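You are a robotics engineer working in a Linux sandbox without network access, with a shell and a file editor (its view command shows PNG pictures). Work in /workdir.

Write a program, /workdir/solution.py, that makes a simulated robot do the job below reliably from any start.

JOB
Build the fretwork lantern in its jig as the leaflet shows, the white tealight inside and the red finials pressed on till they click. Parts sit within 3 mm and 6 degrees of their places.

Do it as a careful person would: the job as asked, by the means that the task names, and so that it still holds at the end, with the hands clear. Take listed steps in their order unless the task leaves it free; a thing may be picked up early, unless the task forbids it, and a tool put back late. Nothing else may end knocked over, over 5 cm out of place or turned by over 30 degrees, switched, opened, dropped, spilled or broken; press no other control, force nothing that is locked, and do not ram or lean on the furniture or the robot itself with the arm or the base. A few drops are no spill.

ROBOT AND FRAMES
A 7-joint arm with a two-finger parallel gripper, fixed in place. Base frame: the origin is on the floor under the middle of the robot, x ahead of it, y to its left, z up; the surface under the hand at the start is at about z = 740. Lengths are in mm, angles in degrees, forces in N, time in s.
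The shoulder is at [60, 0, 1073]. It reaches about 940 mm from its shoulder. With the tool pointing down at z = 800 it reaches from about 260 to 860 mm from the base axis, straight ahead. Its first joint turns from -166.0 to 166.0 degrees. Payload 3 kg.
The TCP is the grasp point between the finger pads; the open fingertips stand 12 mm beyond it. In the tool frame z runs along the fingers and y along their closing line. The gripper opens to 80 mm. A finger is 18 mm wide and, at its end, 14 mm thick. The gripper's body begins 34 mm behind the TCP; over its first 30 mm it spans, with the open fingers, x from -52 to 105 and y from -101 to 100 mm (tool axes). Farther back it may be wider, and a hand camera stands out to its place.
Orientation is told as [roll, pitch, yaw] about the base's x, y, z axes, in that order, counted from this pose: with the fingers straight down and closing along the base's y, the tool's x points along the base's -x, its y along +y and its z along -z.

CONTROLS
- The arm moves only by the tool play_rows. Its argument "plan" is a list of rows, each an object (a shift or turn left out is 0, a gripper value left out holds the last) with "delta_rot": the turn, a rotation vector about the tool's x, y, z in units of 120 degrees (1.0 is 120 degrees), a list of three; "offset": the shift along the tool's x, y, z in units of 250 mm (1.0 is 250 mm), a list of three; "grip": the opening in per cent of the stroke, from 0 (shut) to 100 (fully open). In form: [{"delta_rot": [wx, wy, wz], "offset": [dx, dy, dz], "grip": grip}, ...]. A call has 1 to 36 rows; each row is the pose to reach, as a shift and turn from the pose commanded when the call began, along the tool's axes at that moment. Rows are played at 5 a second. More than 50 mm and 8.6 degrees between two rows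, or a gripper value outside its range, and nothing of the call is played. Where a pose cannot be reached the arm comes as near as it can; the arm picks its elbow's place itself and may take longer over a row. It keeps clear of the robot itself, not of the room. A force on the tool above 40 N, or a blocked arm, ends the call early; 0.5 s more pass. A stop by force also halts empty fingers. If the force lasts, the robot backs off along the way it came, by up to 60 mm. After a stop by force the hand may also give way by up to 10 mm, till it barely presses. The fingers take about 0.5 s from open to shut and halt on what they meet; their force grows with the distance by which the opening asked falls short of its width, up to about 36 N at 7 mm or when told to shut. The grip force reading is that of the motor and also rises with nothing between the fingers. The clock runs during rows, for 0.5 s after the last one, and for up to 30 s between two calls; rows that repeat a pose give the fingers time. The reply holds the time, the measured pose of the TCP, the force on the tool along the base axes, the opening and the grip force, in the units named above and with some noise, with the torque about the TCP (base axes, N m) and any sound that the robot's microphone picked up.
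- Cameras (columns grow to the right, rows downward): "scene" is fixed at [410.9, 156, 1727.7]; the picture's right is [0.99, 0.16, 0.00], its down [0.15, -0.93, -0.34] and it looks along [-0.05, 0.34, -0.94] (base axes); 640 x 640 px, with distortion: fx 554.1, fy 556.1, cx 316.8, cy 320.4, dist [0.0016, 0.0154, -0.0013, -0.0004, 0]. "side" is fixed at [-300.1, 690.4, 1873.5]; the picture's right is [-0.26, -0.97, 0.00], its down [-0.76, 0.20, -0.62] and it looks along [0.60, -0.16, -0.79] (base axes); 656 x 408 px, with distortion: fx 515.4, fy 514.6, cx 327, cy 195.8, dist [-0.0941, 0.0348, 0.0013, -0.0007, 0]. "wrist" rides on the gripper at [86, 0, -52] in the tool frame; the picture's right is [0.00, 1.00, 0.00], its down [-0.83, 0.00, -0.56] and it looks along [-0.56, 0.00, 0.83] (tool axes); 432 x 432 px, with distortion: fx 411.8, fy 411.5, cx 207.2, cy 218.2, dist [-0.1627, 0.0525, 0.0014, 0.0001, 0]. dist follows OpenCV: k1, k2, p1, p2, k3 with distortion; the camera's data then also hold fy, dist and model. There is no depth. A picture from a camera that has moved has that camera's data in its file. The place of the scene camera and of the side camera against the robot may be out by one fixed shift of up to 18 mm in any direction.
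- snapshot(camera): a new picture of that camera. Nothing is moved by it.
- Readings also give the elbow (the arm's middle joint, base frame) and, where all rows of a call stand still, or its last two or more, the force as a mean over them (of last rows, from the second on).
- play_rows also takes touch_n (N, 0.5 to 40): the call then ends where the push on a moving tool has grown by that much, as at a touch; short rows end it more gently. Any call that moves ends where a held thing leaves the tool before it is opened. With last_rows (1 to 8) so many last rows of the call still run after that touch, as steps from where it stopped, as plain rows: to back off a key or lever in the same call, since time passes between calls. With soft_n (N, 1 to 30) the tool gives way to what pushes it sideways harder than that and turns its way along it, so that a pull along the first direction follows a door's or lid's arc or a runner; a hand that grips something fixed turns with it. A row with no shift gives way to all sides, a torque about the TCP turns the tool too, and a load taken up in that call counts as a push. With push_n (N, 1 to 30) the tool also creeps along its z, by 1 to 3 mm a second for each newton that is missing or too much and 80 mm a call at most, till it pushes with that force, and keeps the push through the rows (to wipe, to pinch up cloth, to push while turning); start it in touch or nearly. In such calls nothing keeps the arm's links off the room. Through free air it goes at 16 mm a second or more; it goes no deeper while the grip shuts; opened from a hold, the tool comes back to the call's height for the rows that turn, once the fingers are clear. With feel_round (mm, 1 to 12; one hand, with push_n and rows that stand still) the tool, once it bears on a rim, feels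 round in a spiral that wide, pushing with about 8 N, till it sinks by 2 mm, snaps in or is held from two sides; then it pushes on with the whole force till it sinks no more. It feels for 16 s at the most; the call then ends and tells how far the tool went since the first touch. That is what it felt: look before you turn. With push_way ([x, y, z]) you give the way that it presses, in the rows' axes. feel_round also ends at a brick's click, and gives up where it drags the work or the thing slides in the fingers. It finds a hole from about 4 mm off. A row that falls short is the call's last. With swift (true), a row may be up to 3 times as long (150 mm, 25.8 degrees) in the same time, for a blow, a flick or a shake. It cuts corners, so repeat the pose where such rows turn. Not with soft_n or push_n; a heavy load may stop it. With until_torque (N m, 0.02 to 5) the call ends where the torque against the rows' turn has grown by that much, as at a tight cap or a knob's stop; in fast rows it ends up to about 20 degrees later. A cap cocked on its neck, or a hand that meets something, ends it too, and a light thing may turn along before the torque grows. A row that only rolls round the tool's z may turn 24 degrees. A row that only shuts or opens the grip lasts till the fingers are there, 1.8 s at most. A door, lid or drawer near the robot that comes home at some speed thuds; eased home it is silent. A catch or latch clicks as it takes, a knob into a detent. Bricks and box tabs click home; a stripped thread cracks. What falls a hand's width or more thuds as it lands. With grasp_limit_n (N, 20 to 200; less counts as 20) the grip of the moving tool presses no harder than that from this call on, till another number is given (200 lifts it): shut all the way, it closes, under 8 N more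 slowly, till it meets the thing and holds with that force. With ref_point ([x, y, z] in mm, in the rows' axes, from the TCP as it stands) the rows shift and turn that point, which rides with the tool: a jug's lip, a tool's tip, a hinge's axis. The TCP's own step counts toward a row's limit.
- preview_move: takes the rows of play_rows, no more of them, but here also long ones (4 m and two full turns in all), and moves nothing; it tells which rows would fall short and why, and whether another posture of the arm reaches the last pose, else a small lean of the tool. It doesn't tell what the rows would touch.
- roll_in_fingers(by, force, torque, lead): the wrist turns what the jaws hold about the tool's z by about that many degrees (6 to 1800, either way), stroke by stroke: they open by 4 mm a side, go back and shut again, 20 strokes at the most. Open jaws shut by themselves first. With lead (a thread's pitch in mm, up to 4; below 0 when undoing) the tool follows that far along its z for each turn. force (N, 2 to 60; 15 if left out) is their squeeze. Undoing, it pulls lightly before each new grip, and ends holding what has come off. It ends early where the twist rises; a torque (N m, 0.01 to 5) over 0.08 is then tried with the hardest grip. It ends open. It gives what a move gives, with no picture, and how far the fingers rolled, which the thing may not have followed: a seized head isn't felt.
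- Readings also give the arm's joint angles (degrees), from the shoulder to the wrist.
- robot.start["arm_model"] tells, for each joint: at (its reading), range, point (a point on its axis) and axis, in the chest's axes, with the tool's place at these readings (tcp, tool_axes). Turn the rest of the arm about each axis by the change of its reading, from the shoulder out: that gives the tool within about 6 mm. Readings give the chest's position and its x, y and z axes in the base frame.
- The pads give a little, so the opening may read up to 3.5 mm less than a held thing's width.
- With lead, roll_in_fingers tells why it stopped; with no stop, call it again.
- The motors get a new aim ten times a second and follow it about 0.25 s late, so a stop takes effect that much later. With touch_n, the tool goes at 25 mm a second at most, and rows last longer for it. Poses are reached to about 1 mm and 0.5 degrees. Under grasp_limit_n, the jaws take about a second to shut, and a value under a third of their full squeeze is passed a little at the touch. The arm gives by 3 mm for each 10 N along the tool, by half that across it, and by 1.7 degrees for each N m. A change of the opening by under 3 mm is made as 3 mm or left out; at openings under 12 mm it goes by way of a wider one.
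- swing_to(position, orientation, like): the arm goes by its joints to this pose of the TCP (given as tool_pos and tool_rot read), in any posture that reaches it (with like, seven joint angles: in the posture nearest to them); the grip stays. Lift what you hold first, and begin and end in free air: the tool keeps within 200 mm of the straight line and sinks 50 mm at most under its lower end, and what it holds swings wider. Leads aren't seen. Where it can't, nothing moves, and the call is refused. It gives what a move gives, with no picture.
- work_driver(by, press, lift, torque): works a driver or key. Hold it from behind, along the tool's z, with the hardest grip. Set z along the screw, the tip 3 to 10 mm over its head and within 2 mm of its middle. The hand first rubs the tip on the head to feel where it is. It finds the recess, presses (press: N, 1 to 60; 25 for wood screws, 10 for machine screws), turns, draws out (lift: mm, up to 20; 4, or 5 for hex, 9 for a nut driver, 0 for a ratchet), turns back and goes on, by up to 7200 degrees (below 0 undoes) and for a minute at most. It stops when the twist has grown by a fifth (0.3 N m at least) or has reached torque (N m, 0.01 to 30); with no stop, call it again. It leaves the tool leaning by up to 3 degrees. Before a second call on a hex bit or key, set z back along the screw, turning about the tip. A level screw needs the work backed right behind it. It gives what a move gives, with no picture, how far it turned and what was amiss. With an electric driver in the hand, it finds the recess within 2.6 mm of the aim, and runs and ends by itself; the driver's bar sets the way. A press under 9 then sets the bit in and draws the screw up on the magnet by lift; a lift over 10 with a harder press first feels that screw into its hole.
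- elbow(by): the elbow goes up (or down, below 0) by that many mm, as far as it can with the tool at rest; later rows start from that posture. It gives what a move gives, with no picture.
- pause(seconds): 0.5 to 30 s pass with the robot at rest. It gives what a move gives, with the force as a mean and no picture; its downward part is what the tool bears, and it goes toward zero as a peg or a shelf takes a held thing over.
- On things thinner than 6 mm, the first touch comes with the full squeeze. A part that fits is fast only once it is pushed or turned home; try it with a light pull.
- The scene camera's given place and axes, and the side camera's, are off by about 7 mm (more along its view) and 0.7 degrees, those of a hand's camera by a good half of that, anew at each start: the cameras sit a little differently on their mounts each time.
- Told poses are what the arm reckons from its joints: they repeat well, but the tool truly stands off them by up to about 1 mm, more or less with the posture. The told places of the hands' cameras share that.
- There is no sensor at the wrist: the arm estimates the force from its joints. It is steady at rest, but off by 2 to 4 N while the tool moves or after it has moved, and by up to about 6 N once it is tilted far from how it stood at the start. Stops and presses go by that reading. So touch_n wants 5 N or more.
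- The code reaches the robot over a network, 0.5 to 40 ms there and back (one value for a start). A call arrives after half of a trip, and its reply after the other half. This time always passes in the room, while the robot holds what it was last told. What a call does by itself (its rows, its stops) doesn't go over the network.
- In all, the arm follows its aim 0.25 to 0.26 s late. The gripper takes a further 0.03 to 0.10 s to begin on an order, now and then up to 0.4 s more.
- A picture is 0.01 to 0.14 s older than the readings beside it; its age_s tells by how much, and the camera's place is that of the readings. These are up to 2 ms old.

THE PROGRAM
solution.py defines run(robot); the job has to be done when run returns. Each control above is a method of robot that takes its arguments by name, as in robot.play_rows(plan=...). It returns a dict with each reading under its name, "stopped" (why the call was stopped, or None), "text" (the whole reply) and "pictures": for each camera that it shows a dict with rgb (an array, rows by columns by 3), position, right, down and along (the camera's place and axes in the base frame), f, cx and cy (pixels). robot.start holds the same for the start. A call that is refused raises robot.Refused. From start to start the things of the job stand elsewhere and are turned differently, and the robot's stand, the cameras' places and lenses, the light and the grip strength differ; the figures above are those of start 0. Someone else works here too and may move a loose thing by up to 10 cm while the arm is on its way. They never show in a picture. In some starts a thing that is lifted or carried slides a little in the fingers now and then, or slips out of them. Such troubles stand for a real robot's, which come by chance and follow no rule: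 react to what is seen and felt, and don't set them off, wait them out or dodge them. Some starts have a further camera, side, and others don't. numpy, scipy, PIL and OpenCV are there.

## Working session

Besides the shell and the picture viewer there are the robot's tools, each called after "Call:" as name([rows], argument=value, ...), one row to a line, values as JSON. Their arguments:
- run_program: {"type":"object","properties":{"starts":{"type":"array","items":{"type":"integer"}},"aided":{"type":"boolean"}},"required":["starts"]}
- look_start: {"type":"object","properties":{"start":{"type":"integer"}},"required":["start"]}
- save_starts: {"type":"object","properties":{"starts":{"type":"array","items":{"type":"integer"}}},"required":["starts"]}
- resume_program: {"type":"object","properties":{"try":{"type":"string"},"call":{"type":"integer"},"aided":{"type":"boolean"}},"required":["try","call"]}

Start 0 reads:
clock: 0.0
tool_pos: [-14.0, 494.6, 1006.1]
tool_rot: [0.0, -0.1, 0.0]
contact_force: [0.0, 0.0, 0.0]
wrist_torque: [0.0, 0.0, 0.0]
width: 79.9
grasp_force: 0.1
joint angles: [66.4, -4.1, 31.9, 132.9, 2.7, 50.7, 96.5]
elbow: [39.0, 61.0, 1393.0]
chest position: [-0.0, -0.0, 1073.1]
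chest axes: [[1.0, 0.0, 0.0], [0.0, 1.0, 0.0], [0.0, 0.0, 1.0]]
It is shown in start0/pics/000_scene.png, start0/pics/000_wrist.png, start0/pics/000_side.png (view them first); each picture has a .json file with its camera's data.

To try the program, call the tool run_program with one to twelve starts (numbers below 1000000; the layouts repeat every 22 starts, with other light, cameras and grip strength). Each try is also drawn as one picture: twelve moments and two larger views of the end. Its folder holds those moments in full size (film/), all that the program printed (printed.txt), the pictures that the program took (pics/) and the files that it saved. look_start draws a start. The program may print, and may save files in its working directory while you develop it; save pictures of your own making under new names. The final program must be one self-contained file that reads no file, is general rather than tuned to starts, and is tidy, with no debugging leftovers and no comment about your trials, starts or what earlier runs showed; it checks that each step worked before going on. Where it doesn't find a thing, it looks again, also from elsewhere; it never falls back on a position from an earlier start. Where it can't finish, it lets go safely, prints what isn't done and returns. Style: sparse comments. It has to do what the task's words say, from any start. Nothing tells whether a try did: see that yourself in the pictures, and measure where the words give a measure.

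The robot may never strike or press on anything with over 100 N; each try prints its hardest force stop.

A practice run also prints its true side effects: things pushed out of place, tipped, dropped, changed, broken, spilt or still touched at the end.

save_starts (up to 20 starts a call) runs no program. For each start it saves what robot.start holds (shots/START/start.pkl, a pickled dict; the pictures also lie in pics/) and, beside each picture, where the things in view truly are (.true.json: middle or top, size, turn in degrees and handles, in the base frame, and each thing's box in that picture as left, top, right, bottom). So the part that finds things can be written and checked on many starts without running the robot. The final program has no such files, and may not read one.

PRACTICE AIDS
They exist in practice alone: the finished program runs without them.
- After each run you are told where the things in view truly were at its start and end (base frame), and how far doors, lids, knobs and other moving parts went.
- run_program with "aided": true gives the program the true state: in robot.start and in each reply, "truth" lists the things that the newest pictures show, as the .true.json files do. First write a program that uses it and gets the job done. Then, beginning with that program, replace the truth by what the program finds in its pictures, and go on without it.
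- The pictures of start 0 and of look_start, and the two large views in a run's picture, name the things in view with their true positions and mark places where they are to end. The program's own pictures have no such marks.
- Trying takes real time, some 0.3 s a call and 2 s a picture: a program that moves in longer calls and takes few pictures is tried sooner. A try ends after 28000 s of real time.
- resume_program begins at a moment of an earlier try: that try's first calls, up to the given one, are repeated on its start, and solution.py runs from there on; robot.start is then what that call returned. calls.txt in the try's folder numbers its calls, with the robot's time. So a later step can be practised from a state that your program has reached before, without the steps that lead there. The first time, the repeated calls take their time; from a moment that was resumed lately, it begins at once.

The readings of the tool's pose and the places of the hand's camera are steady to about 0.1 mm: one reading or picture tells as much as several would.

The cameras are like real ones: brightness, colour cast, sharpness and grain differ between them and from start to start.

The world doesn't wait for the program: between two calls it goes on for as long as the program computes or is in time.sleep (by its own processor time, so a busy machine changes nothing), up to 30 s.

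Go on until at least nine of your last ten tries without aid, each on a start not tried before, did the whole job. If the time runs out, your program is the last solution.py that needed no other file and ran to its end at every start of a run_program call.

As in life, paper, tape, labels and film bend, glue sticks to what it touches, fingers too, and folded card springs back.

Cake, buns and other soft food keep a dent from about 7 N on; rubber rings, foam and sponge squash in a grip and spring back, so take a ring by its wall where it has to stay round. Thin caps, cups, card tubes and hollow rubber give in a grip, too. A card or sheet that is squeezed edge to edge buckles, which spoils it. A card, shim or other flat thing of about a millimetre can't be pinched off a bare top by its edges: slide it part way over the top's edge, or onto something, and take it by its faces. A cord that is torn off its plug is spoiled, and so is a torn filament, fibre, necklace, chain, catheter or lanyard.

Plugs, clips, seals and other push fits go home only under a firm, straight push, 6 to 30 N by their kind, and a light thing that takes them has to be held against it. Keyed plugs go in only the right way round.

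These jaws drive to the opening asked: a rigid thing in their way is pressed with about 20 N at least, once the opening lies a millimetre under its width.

```bash
cd /workdir; ls -laR . | head -50; for f in start0/pics/*.json; do echo $f; cat $f; echo; done; nproc; free -g; python3 -V
```

```text
.:
total 16
drwxr-xr-x  4 agent agent 4096 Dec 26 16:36 .
drwxr-xr-x 22 root  root  4096 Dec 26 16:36 ..
drwxr-xr-x  2 agent agent 4096 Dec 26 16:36 pics
drwxr-xr-x  3 agent agent 4096 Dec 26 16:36 start0

./pics:
total 8
drwxr-xr-x 2 agent agent 4096 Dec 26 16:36 .
drwxr-xr-x 4 agent agent 4096 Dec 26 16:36 ..

./start0:
total 12
drwxr-xr-x 3 agent agent 4096 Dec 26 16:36 .
drwxr-xr-x 4 agent agent 4096 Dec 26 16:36 ..
drwxr-xr-x 2 agent agent 4096 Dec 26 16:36 pics

./start0/pics:
total 1228
drwxr-xr-x 2 agent agent   4096 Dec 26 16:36 .
drwxr-xr-x 3 agent agent   4096 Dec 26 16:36 ..
-rw-r--r-- 1 agent agent    272 Jan  1  1970 000_scene.json
-rw-r--r-- 1 agent agent 558437 Jan  1  1970 000_scene.png
-rw-r--r-- 1 agent agent    277 Jan  1  1970 000_side.json
-rw-r--r-- 1 agent agent 390104 Jan  1  1970 000_side.png
-rw-r--r-- 1 agent agent    269 Jan  1  1970 000_wrist.json
-rw-r--r-- 1 agent agent 281107 Jan  1  1970 000_wrist.png
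start0/pics/000_scene.json
{"position": [410.9, 156.0, 1727.7], "right": [0.9875, 0.1577, 0.0], "down": [0.1482, -0.928, -0.342], "along": [-0.0539, 0.3377, -0.9397], "f": 554.1, "cx": 316.8, "cy": 320.4, "fy": 556.1, "dist": [0.0016, 0.0154, -0.0013, -0.0004, 0], "model": "radial", "age_s": 0.088}
start0/pics/000_side.json
{"position": [-300.1, 690.4, 1873.5], "right": [-0.2599, -0.9656, 0.0], "down": [-0.7586, 0.2042, -0.6187], "along": [0.5974, -0.1608, -0.7856], "f": 515.4, "cx": 327.0, "cy": 195.8, "fy": 514.6, "dist": [-0.0941, 0.0348, 0.0013, -0.0007, 0], "model": "radial", "age_s": 0.104}
start0/pics/000_wrist.json
{"position": [-98.8, 493.2, 1056.8], "right": [-0.0005, 1.0, 0.002], "down": [0.826, -0.0007, 0.5638], "along": [0.5638, 0.0019, -0.826], "f": 411.8, "cx": 207.2, "cy": 218.2, "fy": 411.5, "dist": [-0.1627, 0.0525, 0.0014, 0.0001, 0], "model": "radial", "age_s": 0.014}
2
               total        used        free      shared  buff/cache   available
Mem:               3           0           3           0           0           3
Swap:              0           0           0
Python 3.13.15
```

View /workdir/start0/pics/000_scene.png

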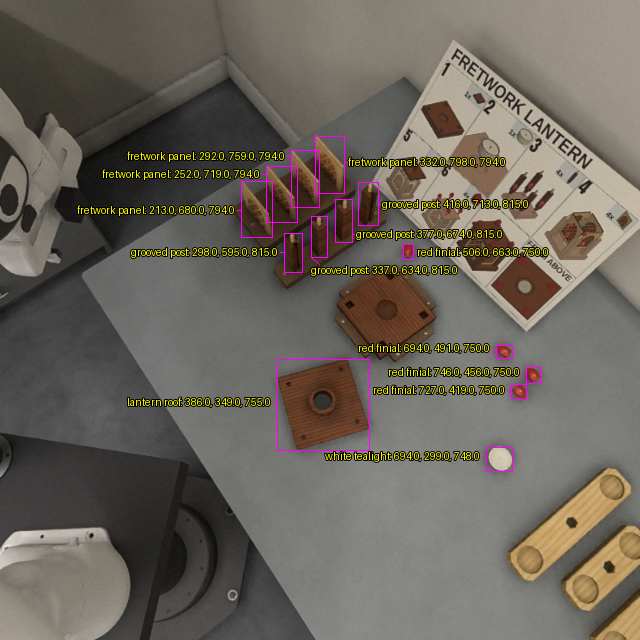

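View /workdir/start0/pics/000_wrist.png

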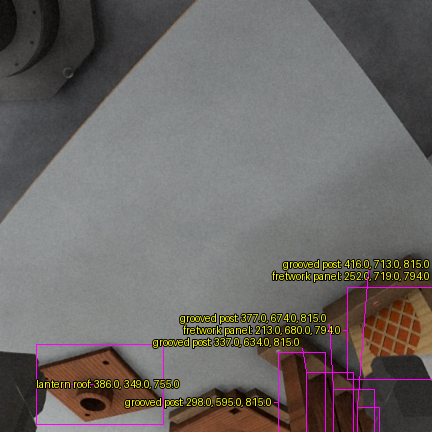

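View /workdir/start0/pics/000_side.png

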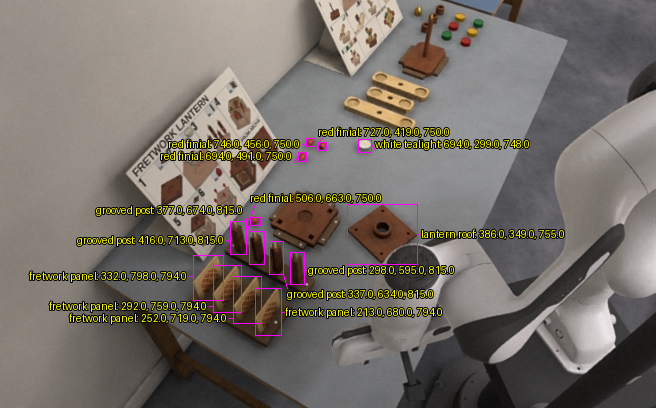

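Call:
save_starts(starts=[0,1,2,3,4,5,6,7,8,9,10])

```text
shots/0: start.pkl, pics/000_scene.true.json, pics/000_wrist.true.json, pics/000_side.true.json
shots/1: start.pkl, pics/000_scene.true.json, pics/000_wrist.true.json, pics/000_side.true.json
shots/2: start.pkl, pics/000_scene.true.json, pics/000_wrist.true.json, pics/000_side.true.json
shots/3: start.pkl, pics/000_scene.true.json, pics/000_wrist.true.json, pics/000_side.true.json
shots/4: start.pkl, pics/000_scene.true.json, pics/000_wrist.true.json, pics/000_side.true.json
shots/5: start.pkl, pics/000_scene.true.json, pics/000_wrist.true.json, pics/000_side.true.json
shots/6: start.pkl, pics/000_scene.true.json, pics/000_wrist.true.json, pics/000_side.true.json
shots/7: start.pkl, pics/000_scene.true.json, pics/000_wrist.true.json, pics/000_side.true.json
shots/8: start.pkl, pics/000_scene.true.json, pics/000_wrist.true.json, pics/000_side.true.json
shots/9: start.pkl, pics/000_scene.true.json, pics/000_wrist.true.json, pics/000_side.true.json
shots/10: start.pkl, pics/000_scene.true.json, pics/000_wrist.true.json, pics/000_side.true.json
```

```bash
cd /workdir; ls -R shots/0; cat shots/0/pics/000_scene.true.json; python3 -c "
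import pickle
s=pickle.load(open('shots/0/start.pkl','rb'))
for k,v in s.items():
    if k=='pictures':
        for c,p in v.items(): print(c,{a:(b if a!='rgb' else b.shape) for a,b in p.items()})
    else: print(k,repr(v))
"; pip list 2>/dev/null
```

```text
shots/0:
pics
start.pkl

shots/0/pics:
000_scene.json
000_scene.png
000_scene.true.json
000_side.json
000_side.png
000_side.true.json
000_wrist.json
000_wrist.png
000_wrist.true.json
{"time_s": 0.0, "things": [{"name": "white tealight", "centre": [694.0, 299.0, 748.0], "size": [38.0, 38.0, 17.0], "yaw": 72.0, "tilt": 0, "foot_top_z": [740.0, 757.0], "box": [486, 447, 512, 471]}, {"name": "lantern roof", "centre": [386.0, 349.0, 755.0], "size": [130.0, 130.0, 30.0], "yaw": -155.0, "tilt": 0, "foot_top_z": [740.0, 770.0], "box": [277, 359, 369, 450]}, {"name": "grooved post", "centre": [298.0, 595.0, 815.0], "size": [20.0, 20.0, 139.0], "yaw": -45.0, "tilt": 0, "foot_top_z": [745.0, 884.0], "box": [284, 233, 302, 272]}, {"name": "fretwork panel", "centre": [213.0, 680.0, 794.0], "size": [85.0, 4.0, 100.0], "yaw": -45.0, "tilt": 0, "foot_top_z": [744.0, 843.0], "box": [241, 181, 272, 237]}, {"name": "grooved post", "centre": [337.0, 634.0, 815.0], "size": [20.0, 20.0, 139.0], "yaw": 45.0, "tilt": 0, "foot_top_z": [745.0, 884.0], "box": [311, 216, 327, 257]}, {"name": "fretwork panel", "centre": [252.0, 719.0, 794.0], "size": [85.0, 4.0, 100.0], "yaw": -45.0, "tilt": 0, "foot_top_z": [744.0, 843.0], "box": [266, 166, 297, 222]}, {"name": "grooved post", "centre": [377.0, 674.0, 815.0], "size": [20.0, 20.0, 139.0], "yaw": 45.0, "tilt": 0, "foot_top_z": [745.0, 884.0], "box": [335, 199, 352, 242]}, {"name": "fretwork panel", "centre": [292.0, 759.0, 794.0], "size": [85.0, 4.0, 100.0], "yaw": -45.0, "tilt": 0, "foot_top_z":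 [744.0, 843.0], "box": [291, 150, 319, 207]}, {"name": "grooved post", "centre": [416.0, 713.0, 815.0], "size": [20.0, 20.0, 139.0], "yaw": -45.0, "tilt": 0, "foot_top_z": [745.0, 884.0], "box": [358, 182, 378, 225]}, {"name": "fretwork panel", "centre": [332.0, 798.0, 794.0], "size": [85.0, 4.0, 100.0], "yaw": -45.0, "tilt": 0, "foot_top_z": [744.0, 843.0], "box": [315, 136, 344, 193]}, {"name": "red finial", "centre": [506.0, 663.0, 750.0], "size": [20.0, 20.0, 25.0], "yaw": -91.0, "tilt": 90, "foot_top_z": [740.0, 760.0], "box": [403, 244, 413, 259]}, {"name": "red finial", "centre": [727.0, 419.0, 750.0], "size": [20.0, 20.0, 25.0], "yaw": -39.0, "tilt": 90, "foot_top_z": [740.0, 760.0], "box": [511, 384, 526, 399]}, {"name": "red finial", "centre": [694.0, 491.0, 750.0], "size": [20.0, 20.0, 25.0], "yaw": 142.0, "tilt": 90, "foot_top_z": [740.0, 760.0], "box": [496, 345, 512, 358]}, {"name": "red finial", "centre": [746.0, 456.0, 750.0], "size": [20.0, 20.0, 25.0], "yaw": 116.0, "tilt": 90, "foot_top_z": [740.0, 760.0], "box": [526, 367, 541, 383]}]}stopped None
text 'clock: 0.0\ntool_pos: [-14.0, 494.6, 1006.1]\ntool_rot: [0.0, -0.1, 0.0]\ncontact_force: [0.0, 0.0, 0.0]\nwrist_torque: [0.0, 0.0, 0.0]\nwidth: 79.9\ngrasp_force: 0.1\njoint angles: [66.4, -4.1, 31.9, 132.9, 2.7, 50.7, 96.5]\nelbow: [39.0, 61.0, 1393.0]\nchest position: [-0.0, -0.0, 1073.1]\nchest axes: [[1.0, 0.0, 0.0], [0.0, 1.0, 0.0], [0.0, 0.0, 1.0]]'
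clock 0.0
tool_pos [-14.0, 494.6, 1006.1]
tool_rot [0.0, -0.1, 0.0]
contact_force [0.0, 0.0, 0.0]
wrist_torque [0.0, 0.0, 0.0]
width 79.9
grasp_force 0.1
joint angles [66.4, -4.1, 31.9, 132.9, 2.7, 50.7, 96.5]
elbow [39.0, 61.0, 1393.0]
chest position [-0.0, -0.0, 1073.1]
chest axes [[1.0, 0.0, 0.0], [0.0, 1.0, 0.0], [0.0, 0.0, 1.0]]
scene {'position': array([ 410.9,  156. , 1727.7]), 'right': array([0.9875, 0.1577, 0.    ]), 'down': array([ 0.1482, -0.928 , -0.342 ]), 'along': array([-0.0539,  0.3377, -0.9397]), 'f': 554.1, 'cx': 316.8, 'cy': 320.4, 'fy': 556.1, 'dist': array([ 0.0016,  0.0154, -0.0013, -0.0004,  0.    ]), 'model': 'radial', 'age_s': 0.088, 'rgb': (640, 640, 3)}
wrist {'position': array([ -98.8,  493.2, 1056.8]), 'right': array([-5.e-04,  1.e+00,  2.e-03]), 'down': array([ 8.260e-01, -7.000e-04,  5.638e-01]), 'along': array([ 0.5638,  0.0019, -0.826 ]), 'f': 411.8, 'cx': 207.2, 'cy': 218.2, 'fy': 411.5, 'dist': array([-1.627e-01,  5.250e-02,  1.400e-03,  1.000e-04,  0.000e+00]), 'model': 'radial', 'age_s': 0.014, 'rgb': (432, 432, 3)}
side {'position': array([-300.1,  690.4, 1873.5]), 'right': array([-0.2599, -0.9656,  0.    ]), 'down': array([-0.7586,  0.2042, -0.6187]), 'along': array([ 0.5974, -0.1608, -0.7856]), 'f': 515.4, 'cx': 327.0, 'cy': 195.8, 'fy': 514.6, 'dist': array([-0.0941,  0.0348,  0.0013, -0.0007,  0.    ]), 'model': 'radial', 'age_s': 0.104, 'rgb': (408, 656, 3)}
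arm_model {'at': [66.38, -4.11, 31.92, 132.87, 2.74, 50.66, 96.46], 'range': [[-164.0, 164.0], [-99.0, 99.0], [-164.0, 164.0], [6.0, 174.0], [-164.0, 164.0], [-33.0, 179.0], [-209.0, 119.0]], 'point': [[60.0, 0.0, 0.0], [60.0, 0.0, 0.0], [50.9, -20.7, 315.2], [38.9, 60.7, 320.2], [-4.4, 407.2, 140.4], [-4.4, 407.2, 140.4], [-14.2, 494.7, 33.4]], 'axis': [[0.0, 0.0, 1.0], [-0.9162, 0.4007, 0.0], [-0.0287, -0.0657, 0.9974], [-0.989, -0.1432, -0.0379], [-0.087, 0.7684, -0.6341], [-0.9936, -0.1132, -0.0009], [0.0009, -0.0001, -1.0]], 'slides': [False, False, False, False, False, False, False], 'tcp': [-14.1, 494.6, -66.6], 'tool_axes': [[-1.0, -0.0006, -0.0009], [-0.0006, 1.0, -0.0001], [0.0009, -0.0001, -1.0]]}
```

Call:
save_starts(starts=[11,12,13,14,15,16,17,18,19,20,21])

```text
shots/11: start.pkl, pics/000_scene.true.json, pics/000_wrist.true.json, pics/000_side.true.json
shots/12: start.pkl, pics/000_scene.true.json, pics/000_wrist.true.json, pics/000_side.true.json
shots/13: start.pkl, pics/000_scene.true.json, pics/000_wrist.true.json, pics/000_side.true.json
shots/14: start.pkl, pics/000_scene.true.json, pics/000_wrist.true.json, pics/000_side.true.json
shots/15: start.pkl, pics/000_scene.true.json, pics/000_wrist.true.json, pics/000_side.true.json
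shots/16: start.pkl, pics/000_scene.true.json, pics/000_wrist.true.json, pics/000_side.true.json
shots/17: start.pkl, pics/000_scene.true.json, pics/000_wrist.true.json, pics/000_side.true.json
shots/18: start.pkl, pics/000_scene.true.json, pics/000_wrist.true.json, pics/000_side.true.json
shots/19: start.pkl, pics/000_scene.true.json, pics/000_wrist.true.json, pics/000_side.true.json
shots/20: start.pkl, pics/000_scene.true.json, pics/000_wrist.true.json, pics/000_side.true.json
shots/21: start.pkl, pics/000_scene.true.json, pics/000_wrist.true.json, pics/000_side.true.json
```

```bash
cd /workdir; mkdir -p w; python3 -c "
import cv2,numpy as np
im=cv2.imread('shots/0/pics/000_scene.png')
cv2.imwrite('w/a.png',cv2.resize(im[30:340,380:640],None,fx=4,fy=4,interpolation=cv2.INTER_CUBIC))
cv2.imwrite('w/b.png',cv2.resize(im[120:480,220:560],None,fx=3,fy=3,interpolation=cv2.INTER_CUBIC))
"
```

```text
(no output)
```

View /workdir/w/a.png

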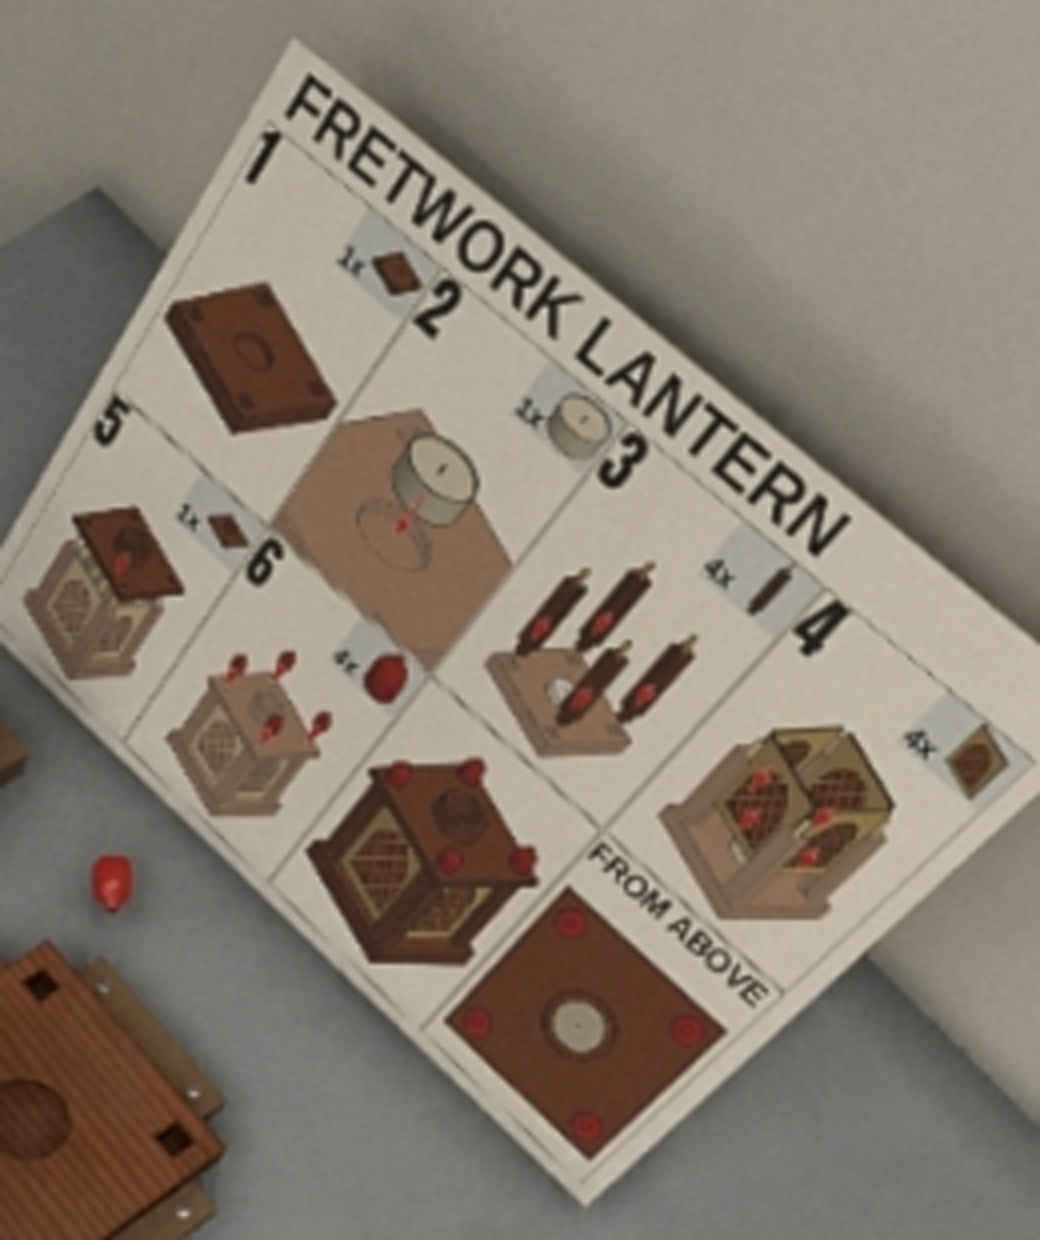

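View /workdir/w/b.png

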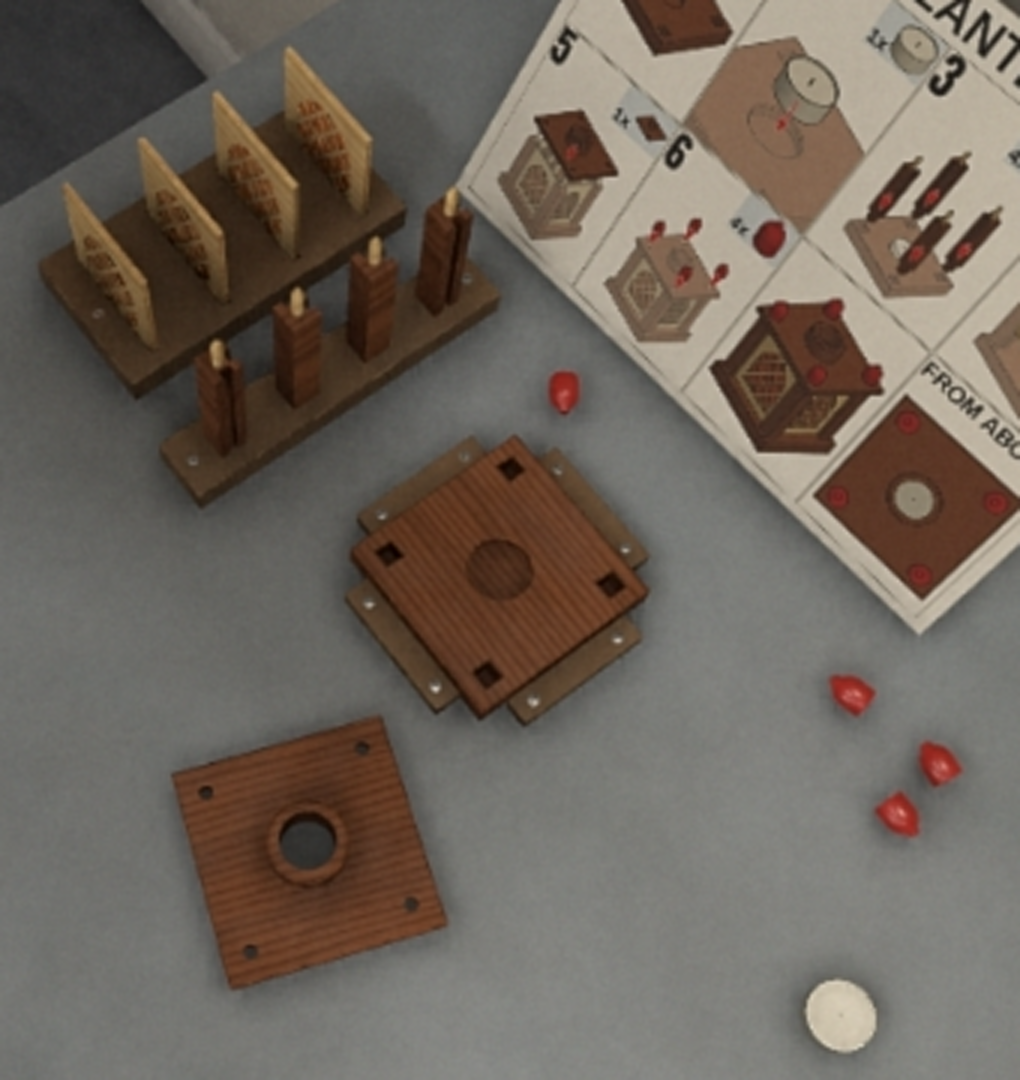

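```bash
cd /workdir; python3 -c "
import cv2,numpy as np,json,pickle
for k in range(4):
    ims=[]
    for s in range(k*6,k*6+6):
        im=cv2.imread(f'shots/{s%22}/pics/000_scene.png'); print(s,im.shape)
        im=cv2.resize(im,(640,640))
        cv2.putText(im,str(s),(5,30),0,1,(0,255,255),2); ims.append(im)
    cv2.imwrite(f'w/m{k}.png',np.vstack([np.hstack(ims[:3]),np.hstack(ims[3:])]))
for s in range(22):
    t=json.load(open(f'shots/{s}/pics/000_scene.true.json'))['things']
    st=pickle.load(open(f'shots/{s}/start.pkl','rb'))
    print('---',s,st['tool_pos'],st['tool_rot'],st['chest position'],st['joint angles'],list(st['pictures']))
    for x in sorted(t,key=lambda x:x['name']): print('   ',x['name'],x['centre'],x['size'],x['yaw'],x['tilt'],x['foot_top_z'])
" > w/all.txt; head -130 w/all.txt; grep -e --- w/all.txt
```

```text
0 (640, 640, 3)
1 (640, 640, 3)
2 (640, 640, 3)
3 (640, 640, 3)
4 (640, 640, 3)
5 (640, 640, 3)
6 (640, 640, 3)
7 (640, 640, 3)
8 (640, 640, 3)
9 (640, 640, 3)
10 (640, 640, 3)
11 (640, 640, 3)
12 (640, 640, 3)
13 (640, 640, 3)
14 (640, 640, 3)
15 (640, 640, 3)
16 (640, 640, 3)
17 (640, 640, 3)
18 (640, 640, 3)
19 (640, 640, 3)
20 (640, 640, 3)
21 (640, 640, 3)
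22 (640, 640, 3)
23 (640, 640, 3)
--- 0 [-14.0, 494.6, 1006.1] [0.0, -0.1, 0.0] [-0.0, -0.0, 1073.1] [66.4, -4.1, 31.9, 132.9, 2.7, 50.7, 96.5] ['scene', 'wrist', 'side']
    fretwork panel [213.0, 680.0, 794.0] [85.0, 4.0, 100.0] -45.0 0 [744.0, 843.0]
    fretwork panel [252.0, 719.0, 794.0] [85.0, 4.0, 100.0] -45.0 0 [744.0, 843.0]
    fretwork panel [292.0, 759.0, 794.0] [85.0, 4.0, 100.0] -45.0 0 [744.0, 843.0]
    fretwork panel [332.0, 798.0, 794.0] [85.0, 4.0, 100.0] -45.0 0 [744.0, 843.0]
    grooved post [298.0, 595.0, 815.0] [20.0, 20.0, 139.0] -45.0 0 [745.0, 884.0]
    grooved post [337.0, 634.0, 815.0] [20.0, 20.0, 139.0] 45.0 0 [745.0, 884.0]
    grooved post [377.0, 674.0, 815.0] [20.0, 20.0, 139.0] 45.0 0 [745.0, 884.0]
    grooved post [416.0, 713.0, 815.0] [20.0, 20.0, 139.0] -45.0 0 [745.0, 884.0]
    lantern roof [386.0, 349.0, 755.0] [130.0, 130.0, 30.0] -155.0 0 [740.0, 770.0]
    red finial [506.0, 663.0, 750.0] [20.0, 20.0, 25.0] -91.0 90 [740.0, 760.0]
    red finial [727.0, 419.0, 750.0] [20.0, 20.0, 25.0] -39.0 90 [740.0, 760.0]
    red finial [694.0, 491.0, 750.0] [20.0, 20.0, 25.0] 142.0 90 [740.0, 760.0]
    red finial [746.0, 456.0, 750.0] [20.0, 20.0, 25.0] 116.0 90 [740.0, 760.0]
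    white tealight [694.0, 299.0, 748.0] [38.0, 38.0, 17.0] 72.0 0 [740.0, 757.0]
--- 1 [365.5, -135.1, 1022.8] [-0.3, -0.1, 0.2] [0.0, -0.0, 1073.1] [-22.9, -36.0, -0.9, 160.2, -0.9, 55.5, -23.3] ['scene', 'wrist', 'side']
    fretwork panel [581.0, 330.0, 794.0] [85.0, 4.0, 100.0] -90.0 0 [744.0, 843.0]
    fretwork panel [637.0, 330.0, 794.0] [85.0, 4.0, 100.0] -90.0 0 [744.0, 843.0]
    fretwork panel [693.0, 330.0, 794.0] [85.0, 4.0, 100.0] -90.0 0 [744.0, 843.0]
    fretwork panel [749.0, 330.0, 794.0] [85.0, 4.0, 100.0] -90.0 0 [744.0, 843.0]
    grooved post [581.0, 210.0, 815.0] [20.0, 20.0, 139.0] -90.0 0 [745.0, 884.0]
    grooved post [637.0, 210.0, 815.0] [20.0, 20.0, 139.0] 0.0 0 [745.0, 884.0]
    grooved post [693.0, 210.0, 815.0] [20.0, 20.0, 139.0] 0.0 0 [745.0, 884.0]
    grooved post [749.0, 210.0, 815.0] [20.0, 20.0, 139.0] -90.0 0 [745.0, 884.0]
    lantern base [665.0, 40.0, 751.0] [130.0, 130.0, 22.0] -90.0 0 [740.0, 762.0]
    lantern roof [690.0, -169.0, 755.0] [130.0, 130.0, 30.0] -110.0 0 [740.0, 770.0]
    red finial [524.0, 137.0, 750.0] [20.0, 20.0, 25.0] -105.0 90 [740.0, 760.0]
    red finial [475.0, 81.0, 750.0] [20.0, 20.0, 25.0] 159.0 90 [740.0, 760.0]
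    red finial [442.0, -27.0, 750.0] [20.0, 20.0, 25.0] 1.0 90 [740.0, 760.0]
    red finial [527.0, -159.0, 750.0] [20.0, 20.0, 25.0] 42.0 90 [740.0, 760.0]
    white tealight [808.0, -306.0, 748.0] [38.0, 38.0, 17.0] 159.0 0 [740.0, 757.0]
--- 2 [413.4, 253.9, 1003.0] [0.0, 0.0, 0.0] [-0.0, -0.2, 1073.1] [34.8, -14.1, 0.9, 145.1, 0.3, 49.0, 35.4] ['scene', 'wrist', 'side']
    fretwork panel [581.0, 180.0, 794.0] [85.0, 4.0, 100.0] -90.0 0 [744.0, 843.0]
    fretwork panel [637.0, 180.0, 794.0] [85.0, 4.0, 100.0] -90.0 0 [744.0, 843.0]
    fretwork panel [693.0, 180.0, 794.0] [85.0, 4.0, 100.0] -90.0 0 [744.0, 843.0]
    fretwork panel [749.0, 180.0, 794.0] [85.0, 4.0, 100.0] -90.0 0 [744.0, 843.0]
    grooved post [581.0, 60.0, 815.0] [20.0, 20.0, 139.0] -90.0 0 [745.0, 884.0]
    grooved post [637.0, 60.0, 815.0] [20.0, 20.0, 139.0] 0.0 0 [745.0, 884.0]
    grooved post [693.0, 60.0, 815.0] [20.0, 20.0, 139.0] 0.0 0 [745.0, 884.0]
    grooved post [749.0, 60.0, 815.0] [20.0, 20.0, 139.0] -90.0 0 [745.0, 884.0]
    lantern roof [517.0, -303.0, 755.0] [130.0, 130.0, 30.0] 109.0 0 [740.0, 770.0]
    red finial [558.0, -35.0, 750.0] [20.0, 20.0, 25.0] -146.0 90 [740.0, 760.0]
    red finial [760.0, -366.0, 750.0] [20.0, 20.0, 25.0] 37.0 90 [740.0, 760.0]
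    red finial [569.0, -442.0, 750.0] [20.0, 20.0, 25.0] 141.0 90 [740.0, 760.0]
    red finial [744.0, -429.0, 750.0] [20.0, 20.0, 25.0] -165.0 90 [740.0, 760.0]
    white tealight [711.0, -270.0, 748.0] [38.0, 38.0, 17.0] 115.0 0 [740.0, 757.0]
--- 3 [512.9, 74.3, 1072.2] [0.0, 0.0, 0.1] [-0.1, 0.1, 1073.0] [9.2, -15.1, 0.0, 135.0, 0.0, 60.1, 9.2] ['scene', 'wrist', 'side']
    fretwork panel [581.0, 380.0, 794.0] [85.0, 4.0, 100.0] -90.0 0 [744.0, 843.0]
    fretwork panel [637.0, 380.0, 794.0] [85.0, 4.0, 100.0] -90.0 0 [744.0, 843.0]
    fretwork panel [693.0, 380.0, 794.0] [85.0, 4.0, 100.0] -90.0 0 [744.0, 843.0]
    fretwork panel [749.0, 380.0, 794.0] [85.0, 4.0, 100.0] -90.0 0 [744.0, 843.0]
    grooved post [581.0, 260.0, 815.0] [20.0, 20.0, 139.0] -90.0 0 [745.0, 884.0]
    grooved post [637.0, 260.0, 815.0] [20.0, 20.0, 139.0] 0.0 0 [745.0, 884.0]
    grooved post [693.0, 260.0, 815.0] [20.0, 20.0, 139.0] 0.0 0 [745.0, 884.0]
    grooved post [749.0, 260.0, 815.0] [20.0, 20.0, 139.0] -90.0 0 [745.0, 884.0]
    lantern base [665.0, 90.0, 751.0] [130.0, 130.0, 22.0] -90.0 0 [740.0, 762.0]
    lantern roof [678.0, -155.0, 755.0] [130.0, 130.0, 30.0] -176.0 0 [740.0, 770.0]
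    red finial [787.0, -227.0, 750.0] [20.0, 20.0, 25.0] 71.0 90 [740.0, 760.0]
    red finial [522.0, 11.0, 750.0] [20.0, 20.0, 25.0] -43.0 90 [740.0, 760.0]
    red finial [837.0, -256.0, 750.0] [20.0, 20.0, 25.0] -172.0 90 [740.0, 760.0]
    red finial [645.0, -11.0, 750.0] [20.0, 20.0, 25.0] -148.0 90 [740.0, 760.0]
    white tealight [867.0, -153.0, 748.0] [38.0, 38.0, 17.0] -66.0 0 [740.0, 757.0]
--- 4 [388.1, 403.3, 1039.7] [0.0, 0.0, 0.0] [-0.0, 0.0, 1073.0] [50.3, -2.7, 0.5, 126.7, 0.0, 56.1, 50.9] ['scene', 'wrist', 'side']
    fretwork panel [284.0, 609.0, 794.0] [85.0, 4.0, 100.0] -45.0 0 [744.0, 843.0]
    fretwork panel [323.0, 648.0, 794.0] [85.0, 4.0, 100.0] -45.0 0 [744.0, 843.0]
    fretwork panel [363.0, 688.0, 794.0] [85.0, 4.0, 100.0] -45.0 0 [744.0, 843.0]
    fretwork panel [402.0, 728.0, 794.0] [85.0, 4.0, 100.0] -45.0 0 [744.0, 843.0]
    grooved post [368.0, 524.0, 815.0] [20.0, 20.0, 139.0] -45.0 0 [745.0, 884.0]
    grooved post [408.0, 564.0, 815.0] [20.0, 20.0, 139.0] 45.0 0 [745.0, 884.0]
    grooved post [448.0, 603.0, 815.0] [20.0, 20.0, 139.0] 45.0 0 [745.0, 884.0]
    grooved post [487.0, 643.0, 815.0] [20.0, 20.0, 139.0] -45.0 0 [745.0, 884.0]
    lantern base [548.0, 463.0, 751.0] [130.0, 130.0, 22.0] -45.0 0 [740.0, 762.0]
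    lantern roof [495.0, 238.0, 755.0] [130.0, 130.0, 30.0] 104.0 0 [740.0, 770.0]
    leaflet [665.0, 690.0, 873.0] [420.0, 193.0, 265.0] -44.0 0 [740.0, 1005.0]
    red finial [671.0, 306.0, 750.0] [20.0, 20.0, 25.0] -50.0 90 [740.0, 760.0]
    red finial [536.0, 619.0, 750.0] [20.0, 20.0, 25.0] -150.0 90 [740.0, 760.0]
    red finial [713.0, 434.0, 750.0] [20.0, 20.0, 25.0] -147.0 90 [740.0, 760.0]
    red finial [844.0, 280.0, 750.0] [20.0, 20.0, 25.0] -110.0 90 [740.0, 760.0]
    white tealight [769.0, 214.0, 748.0] [38.0, 38.0, 17.0] -75.0 0 [740.0, 757.0]
--- 5 [405.1, 386.5, 1021.9] [0.0, 0.0, 0.0] [-0.1, -0.1, 1072.9] [47.5, -1.8, 0.8, 128.4, 0.0, 53.4, 48.2] ['scene', 'wrist', 'side']
    fretwork panel [631.0, 280.0, 794.0] [85.0, 4.0, 100.0] -90.0 0 [744.0, 843.0]
    fretwork panel [687.0, 280.0, 794.0] [85.0, 4.0, 100.0] -90.0 0 [744.0, 843.0]
    fretwork panel [743.0, 280.0, 794.0] [85.0, 4.0, 100.0] -90.0 0 [744.0, 843.0]
    fretwork panel [799.0, 280.0, 794.0] [85.0, 4.0, 100.0] -90.0 0 [744.0, 843.0]
    grooved post [631.0, 160.0, 815.0] [20.0, 20.0, 139.0] -90.0 0 [745.0, 884.0]
    grooved post [687.0, 160.0, 815.0] [20.0, 20.0, 139.0] 0.0 0 [745.0, 884.0]
    grooved post [743.0, 160.0, 815.0] [20.0, 20.0, 139.0] 0.0 0 [745.0, 884.0]
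    grooved post [799.0, 160.0, 815.0] [20.0, 20.0, 139.0] -90.0 0 [745.0, 884.0]
    lantern roof [512.0, 23.0, 755.0] [130.0, 130.0, 30.0] 29.0 0 [740.0, 770.0]
    red finial [804.0, -240.0, 750.0] [20.0, 20.0, 25.0] 24.0 90 [740.0, 760.0]
    red finial [822.0, 102.0, 750.0] [20.0, 20.0, 25.0] 177.0 90 [740.0, 760.0]
    red finial [690.0, -111.0, 750.0] [20.0, 20.0, 25.0] -10.0 90 [740.0, 760.0]
    red finial [889.0, -279.0, 750.0] [20.0, 20.0, 25.0] -57.0 90 [740.0, 760.0]
    white tealight [699.0, -334.0, 748.0] [38.0, 38.0, 17.0] -98.0 0 [740.0, 757.0]
--- 6 [330.5, -276.1, 1067.9] [0.0, 0.0, 0.0] [0.0, -0.2, 1073.1] [-16.2, -31.8, -27.3, 147.0, -15.7, 62.7, -32.4] ['scene', 'wrist', 'side']
    fretwork panel [581.0, 330.0, 794.0] [85.0, 4.0, 100.0] -90.0 0 [744.0, 843.0]
    fretwork panel [637.0, 330.0, 794.0] [85.0, 4.0, 100.0] -90.0 0 [744.0, 843.0]
    fretwork panel [693.0, 330.0, 794.0] [85.0, 4.0, 100.0] -90.0 0 [744.0, 843.0]
    fretwork panel [749.0, 330.0, 794.0] [85.0, 4.0, 100.0] -90.0 0 [744.0, 843.0]
    grooved post [581.0, 210.0, 815.0] [20.0, 20.0, 139.0] -90.0 0 [745.0, 884.0]
    grooved post [637.0, 210.0, 815.0] [20.0, 20.0, 139.0] 0.0 0 [745.0, 884.0]
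    grooved post [693.0, 210.0, 815.0] [20.0, 20.0, 139.0] 0.0 0 [745.0, 884.0]
    grooved post [749.0, 210.0, 815.0] [20.0, 20.0, 139.0] -90.0 0 [745.0, 884.0]
    lantern roof [535.0, -259.0, 755.0] [130.0, 130.0, 30.0] -57.0 0 [740.0, 770.0]
    red finial [763.0, -104.0, 750.0] [20.0, 20.0, 25.0] -139.0 90 [740.0, 760.0]
    red finial [658.0, -95.0, 750.0] [20.0, 20.0, 25.0] -161.0 90 [740.0, 760.0]
--- 0 [-14.0, 494.6, 1006.1] [0.0, -0.1, 0.0] [-0.0, -0.0, 1073.1] [66.4, -4.1, 31.9, 132.9, 2.7, 50.7, 96.5] ['scene', 'wrist', 'side']
--- 1 [365.5, -135.1, 1022.8] [-0.3, -0.1, 0.2] [0.0, -0.0, 1073.1] [-22.9, -36.0, -0.9, 160.2, -0.9, 55.5, -23.3] ['scene', 'wrist', 'side']
--- 2 [413.4, 253.9, 1003.0] [0.0, 0.0, 0.0] [-0.0, -0.2, 1073.1] [34.8, -14.1, 0.9, 145.1, 0.3, 49.0, 35.4] ['scene', 'wrist', 'side']
--- 3 [512.9, 74.3, 1072.2] [0.0, 0.0, 0.1] [-0.1, 0.1, 1073.0] [9.2, -15.1, 0.0, 135.0, 0.0, 60.1, 9.2] ['scene', 'wrist', 'side']
--- 4 [388.1, 403.3, 1039.7] [0.0, 0.0, 0.0] [-0.0, 0.0, 1073.0] [50.3, -2.7, 0.5, 126.7, 0.0, 56.1, 50.9] ['scene', 'wrist', 'side']
--- 5 [405.1, 386.5, 1021.9] [0.0, 0.0, 0.0] [-0.1, -0.1, 1072.9] [47.5, -1.8, 0.8, 128.4, 0.0, 53.4, 48.2] ['scene', 'wrist', 'side']
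--- 6 [330.5, -276.1, 1067.9] [0.0, 0.0, 0.0] [0.0, -0.2, 1073.1] [-16.2, -31.8, -27.3, 147.0, -15.7, 62.7, -32.4] ['scene', 'wrist', 'side']
--- 7 [390.5, 131.4, 990.4] [0.0, 0.0, 0.0] [-0.2, -0.0, 1073.1] [20.9, -27.7, 0.8, 159.4, 0.5, 48.3, 21.3] ['scene', 'wrist', 'side']
--- 8 [471.8, -113.4, 1033.5] [0.0, 0.0, 0.1] [0.0, 0.0, 1073.2] [-3.2, -18.6, -11.9, 144.1, -4.7, 54.3, -11.8] ['scene', 'wrist', 'side']
--- 9 [502.1, -51.0, 1008.9] [0.0, 0.0, 0.0] [0.1, -0.1, 1073.0] [-0.9, -12.9, -5.7, 142.9, -1.6, 50.0, -5.3] ['scene', 'wrist', 'side']
--- 10 [473.3, 208.5, 1062.1] [0.0, 0.0, 0.0] [0.1, 0.0, 1073.0] [26.1, -13.9, 0.6, 135.4, 0.2, 58.4, 26.6] ['scene', 'wrist', 'side']
--- 11 [259.5, 351.8, 988.0] [0.0, -0.1, 0.2] [0.1, 0.1, 1073.0] [59.2, -18.0, 1.3, 151.5, 0.5, 46.5, 59.9] ['scene', 'wrist', 'side']
--- 12 [386.7, 208.5, 1044.4] [0.0, 0.0, 0.0] [-0.2, -0.1, 1072.9] [33.3, -26.5, -0.8, 149.7, -0.4, 56.8, 32.9] ['scene', 'wrist', 'side']
--- 13 [383.5, 255.0, 1041.5] [0.0, 0.0, 0.0] [-0.3, 0.1, 1073.1] [37.8, -21.6, 0.4, 146.0, 0.2, 55.6, 38.1] ['scene', 'wrist', 'side']
--- 14 [380.7, 135.1, 1014.8] [0.0, 0.0, 0.0] [-0.0, -0.0, 1073.1] [22.1, -31.9, 0.8, 158.6, 0.5, 53.4, 22.4] ['scene', 'wrist', 'side']
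--- 15 [504.9, 224.6, 1001.0] [0.0, -0.1, 0.0] [-0.0, -0.1, 1073.0] [26.6, -3.3, 0.2, 133.6, 0.0, 49.6, 26.8] ['scene', 'wrist', 'side']
--- 16 [285.2, 353.8, 994.8] [0.0, 0.0, 0.1] [0.1, 0.1, 1072.9] [57.4, -16.0, 0.1, 148.4, 0.0, 47.6, 57.5] ['scene', 'wrist', 'side']
--- 17 [406.4, -166.6, 1028.5] [0.0, 0.0, 0.0] [0.1, 0.0, 1073.0] [-10.4, -26.6, -15.1, 151.5, -8.2, 54.6, -19.1] ['scene', 'wrist', 'side']
--- 18 [370.5, 313.5, 1029.6] [0.0, -0.1, 0.0] [0.1, 0.1, 1073.0] [44.7, -15.4, 0.6, 142.1, 0.2, 53.3, 45.1] ['scene', 'wrist', 'side']
--- 19 [468.9, 125.6, 1054.5] [0.1, -0.1, 0.0] [0.0, -0.0, 1073.0] [16.7, -19.7, 0.4, 142.2, 0.3, 57.4, 16.9] ['scene', 'wrist', 'side']
--- 20 [480.8, 214.0, 1088.6] [0.0, 0.0, 0.0] [-0.1, -0.1, 1073.1] [26.2, -13.7, 0.7, 131.2, 0.2, 62.5, 26.8] ['scene', 'wrist', 'side']
--- 21 [319.8, -458.5, 1004.9] [-0.1, 0.0, 0.1] [-0.1, 0.0, 1073.0] [-59.5, 0.9, -1.0, 127.8, 0.0, 51.2, -60.5] ['scene', 'wrist', 'side']
```

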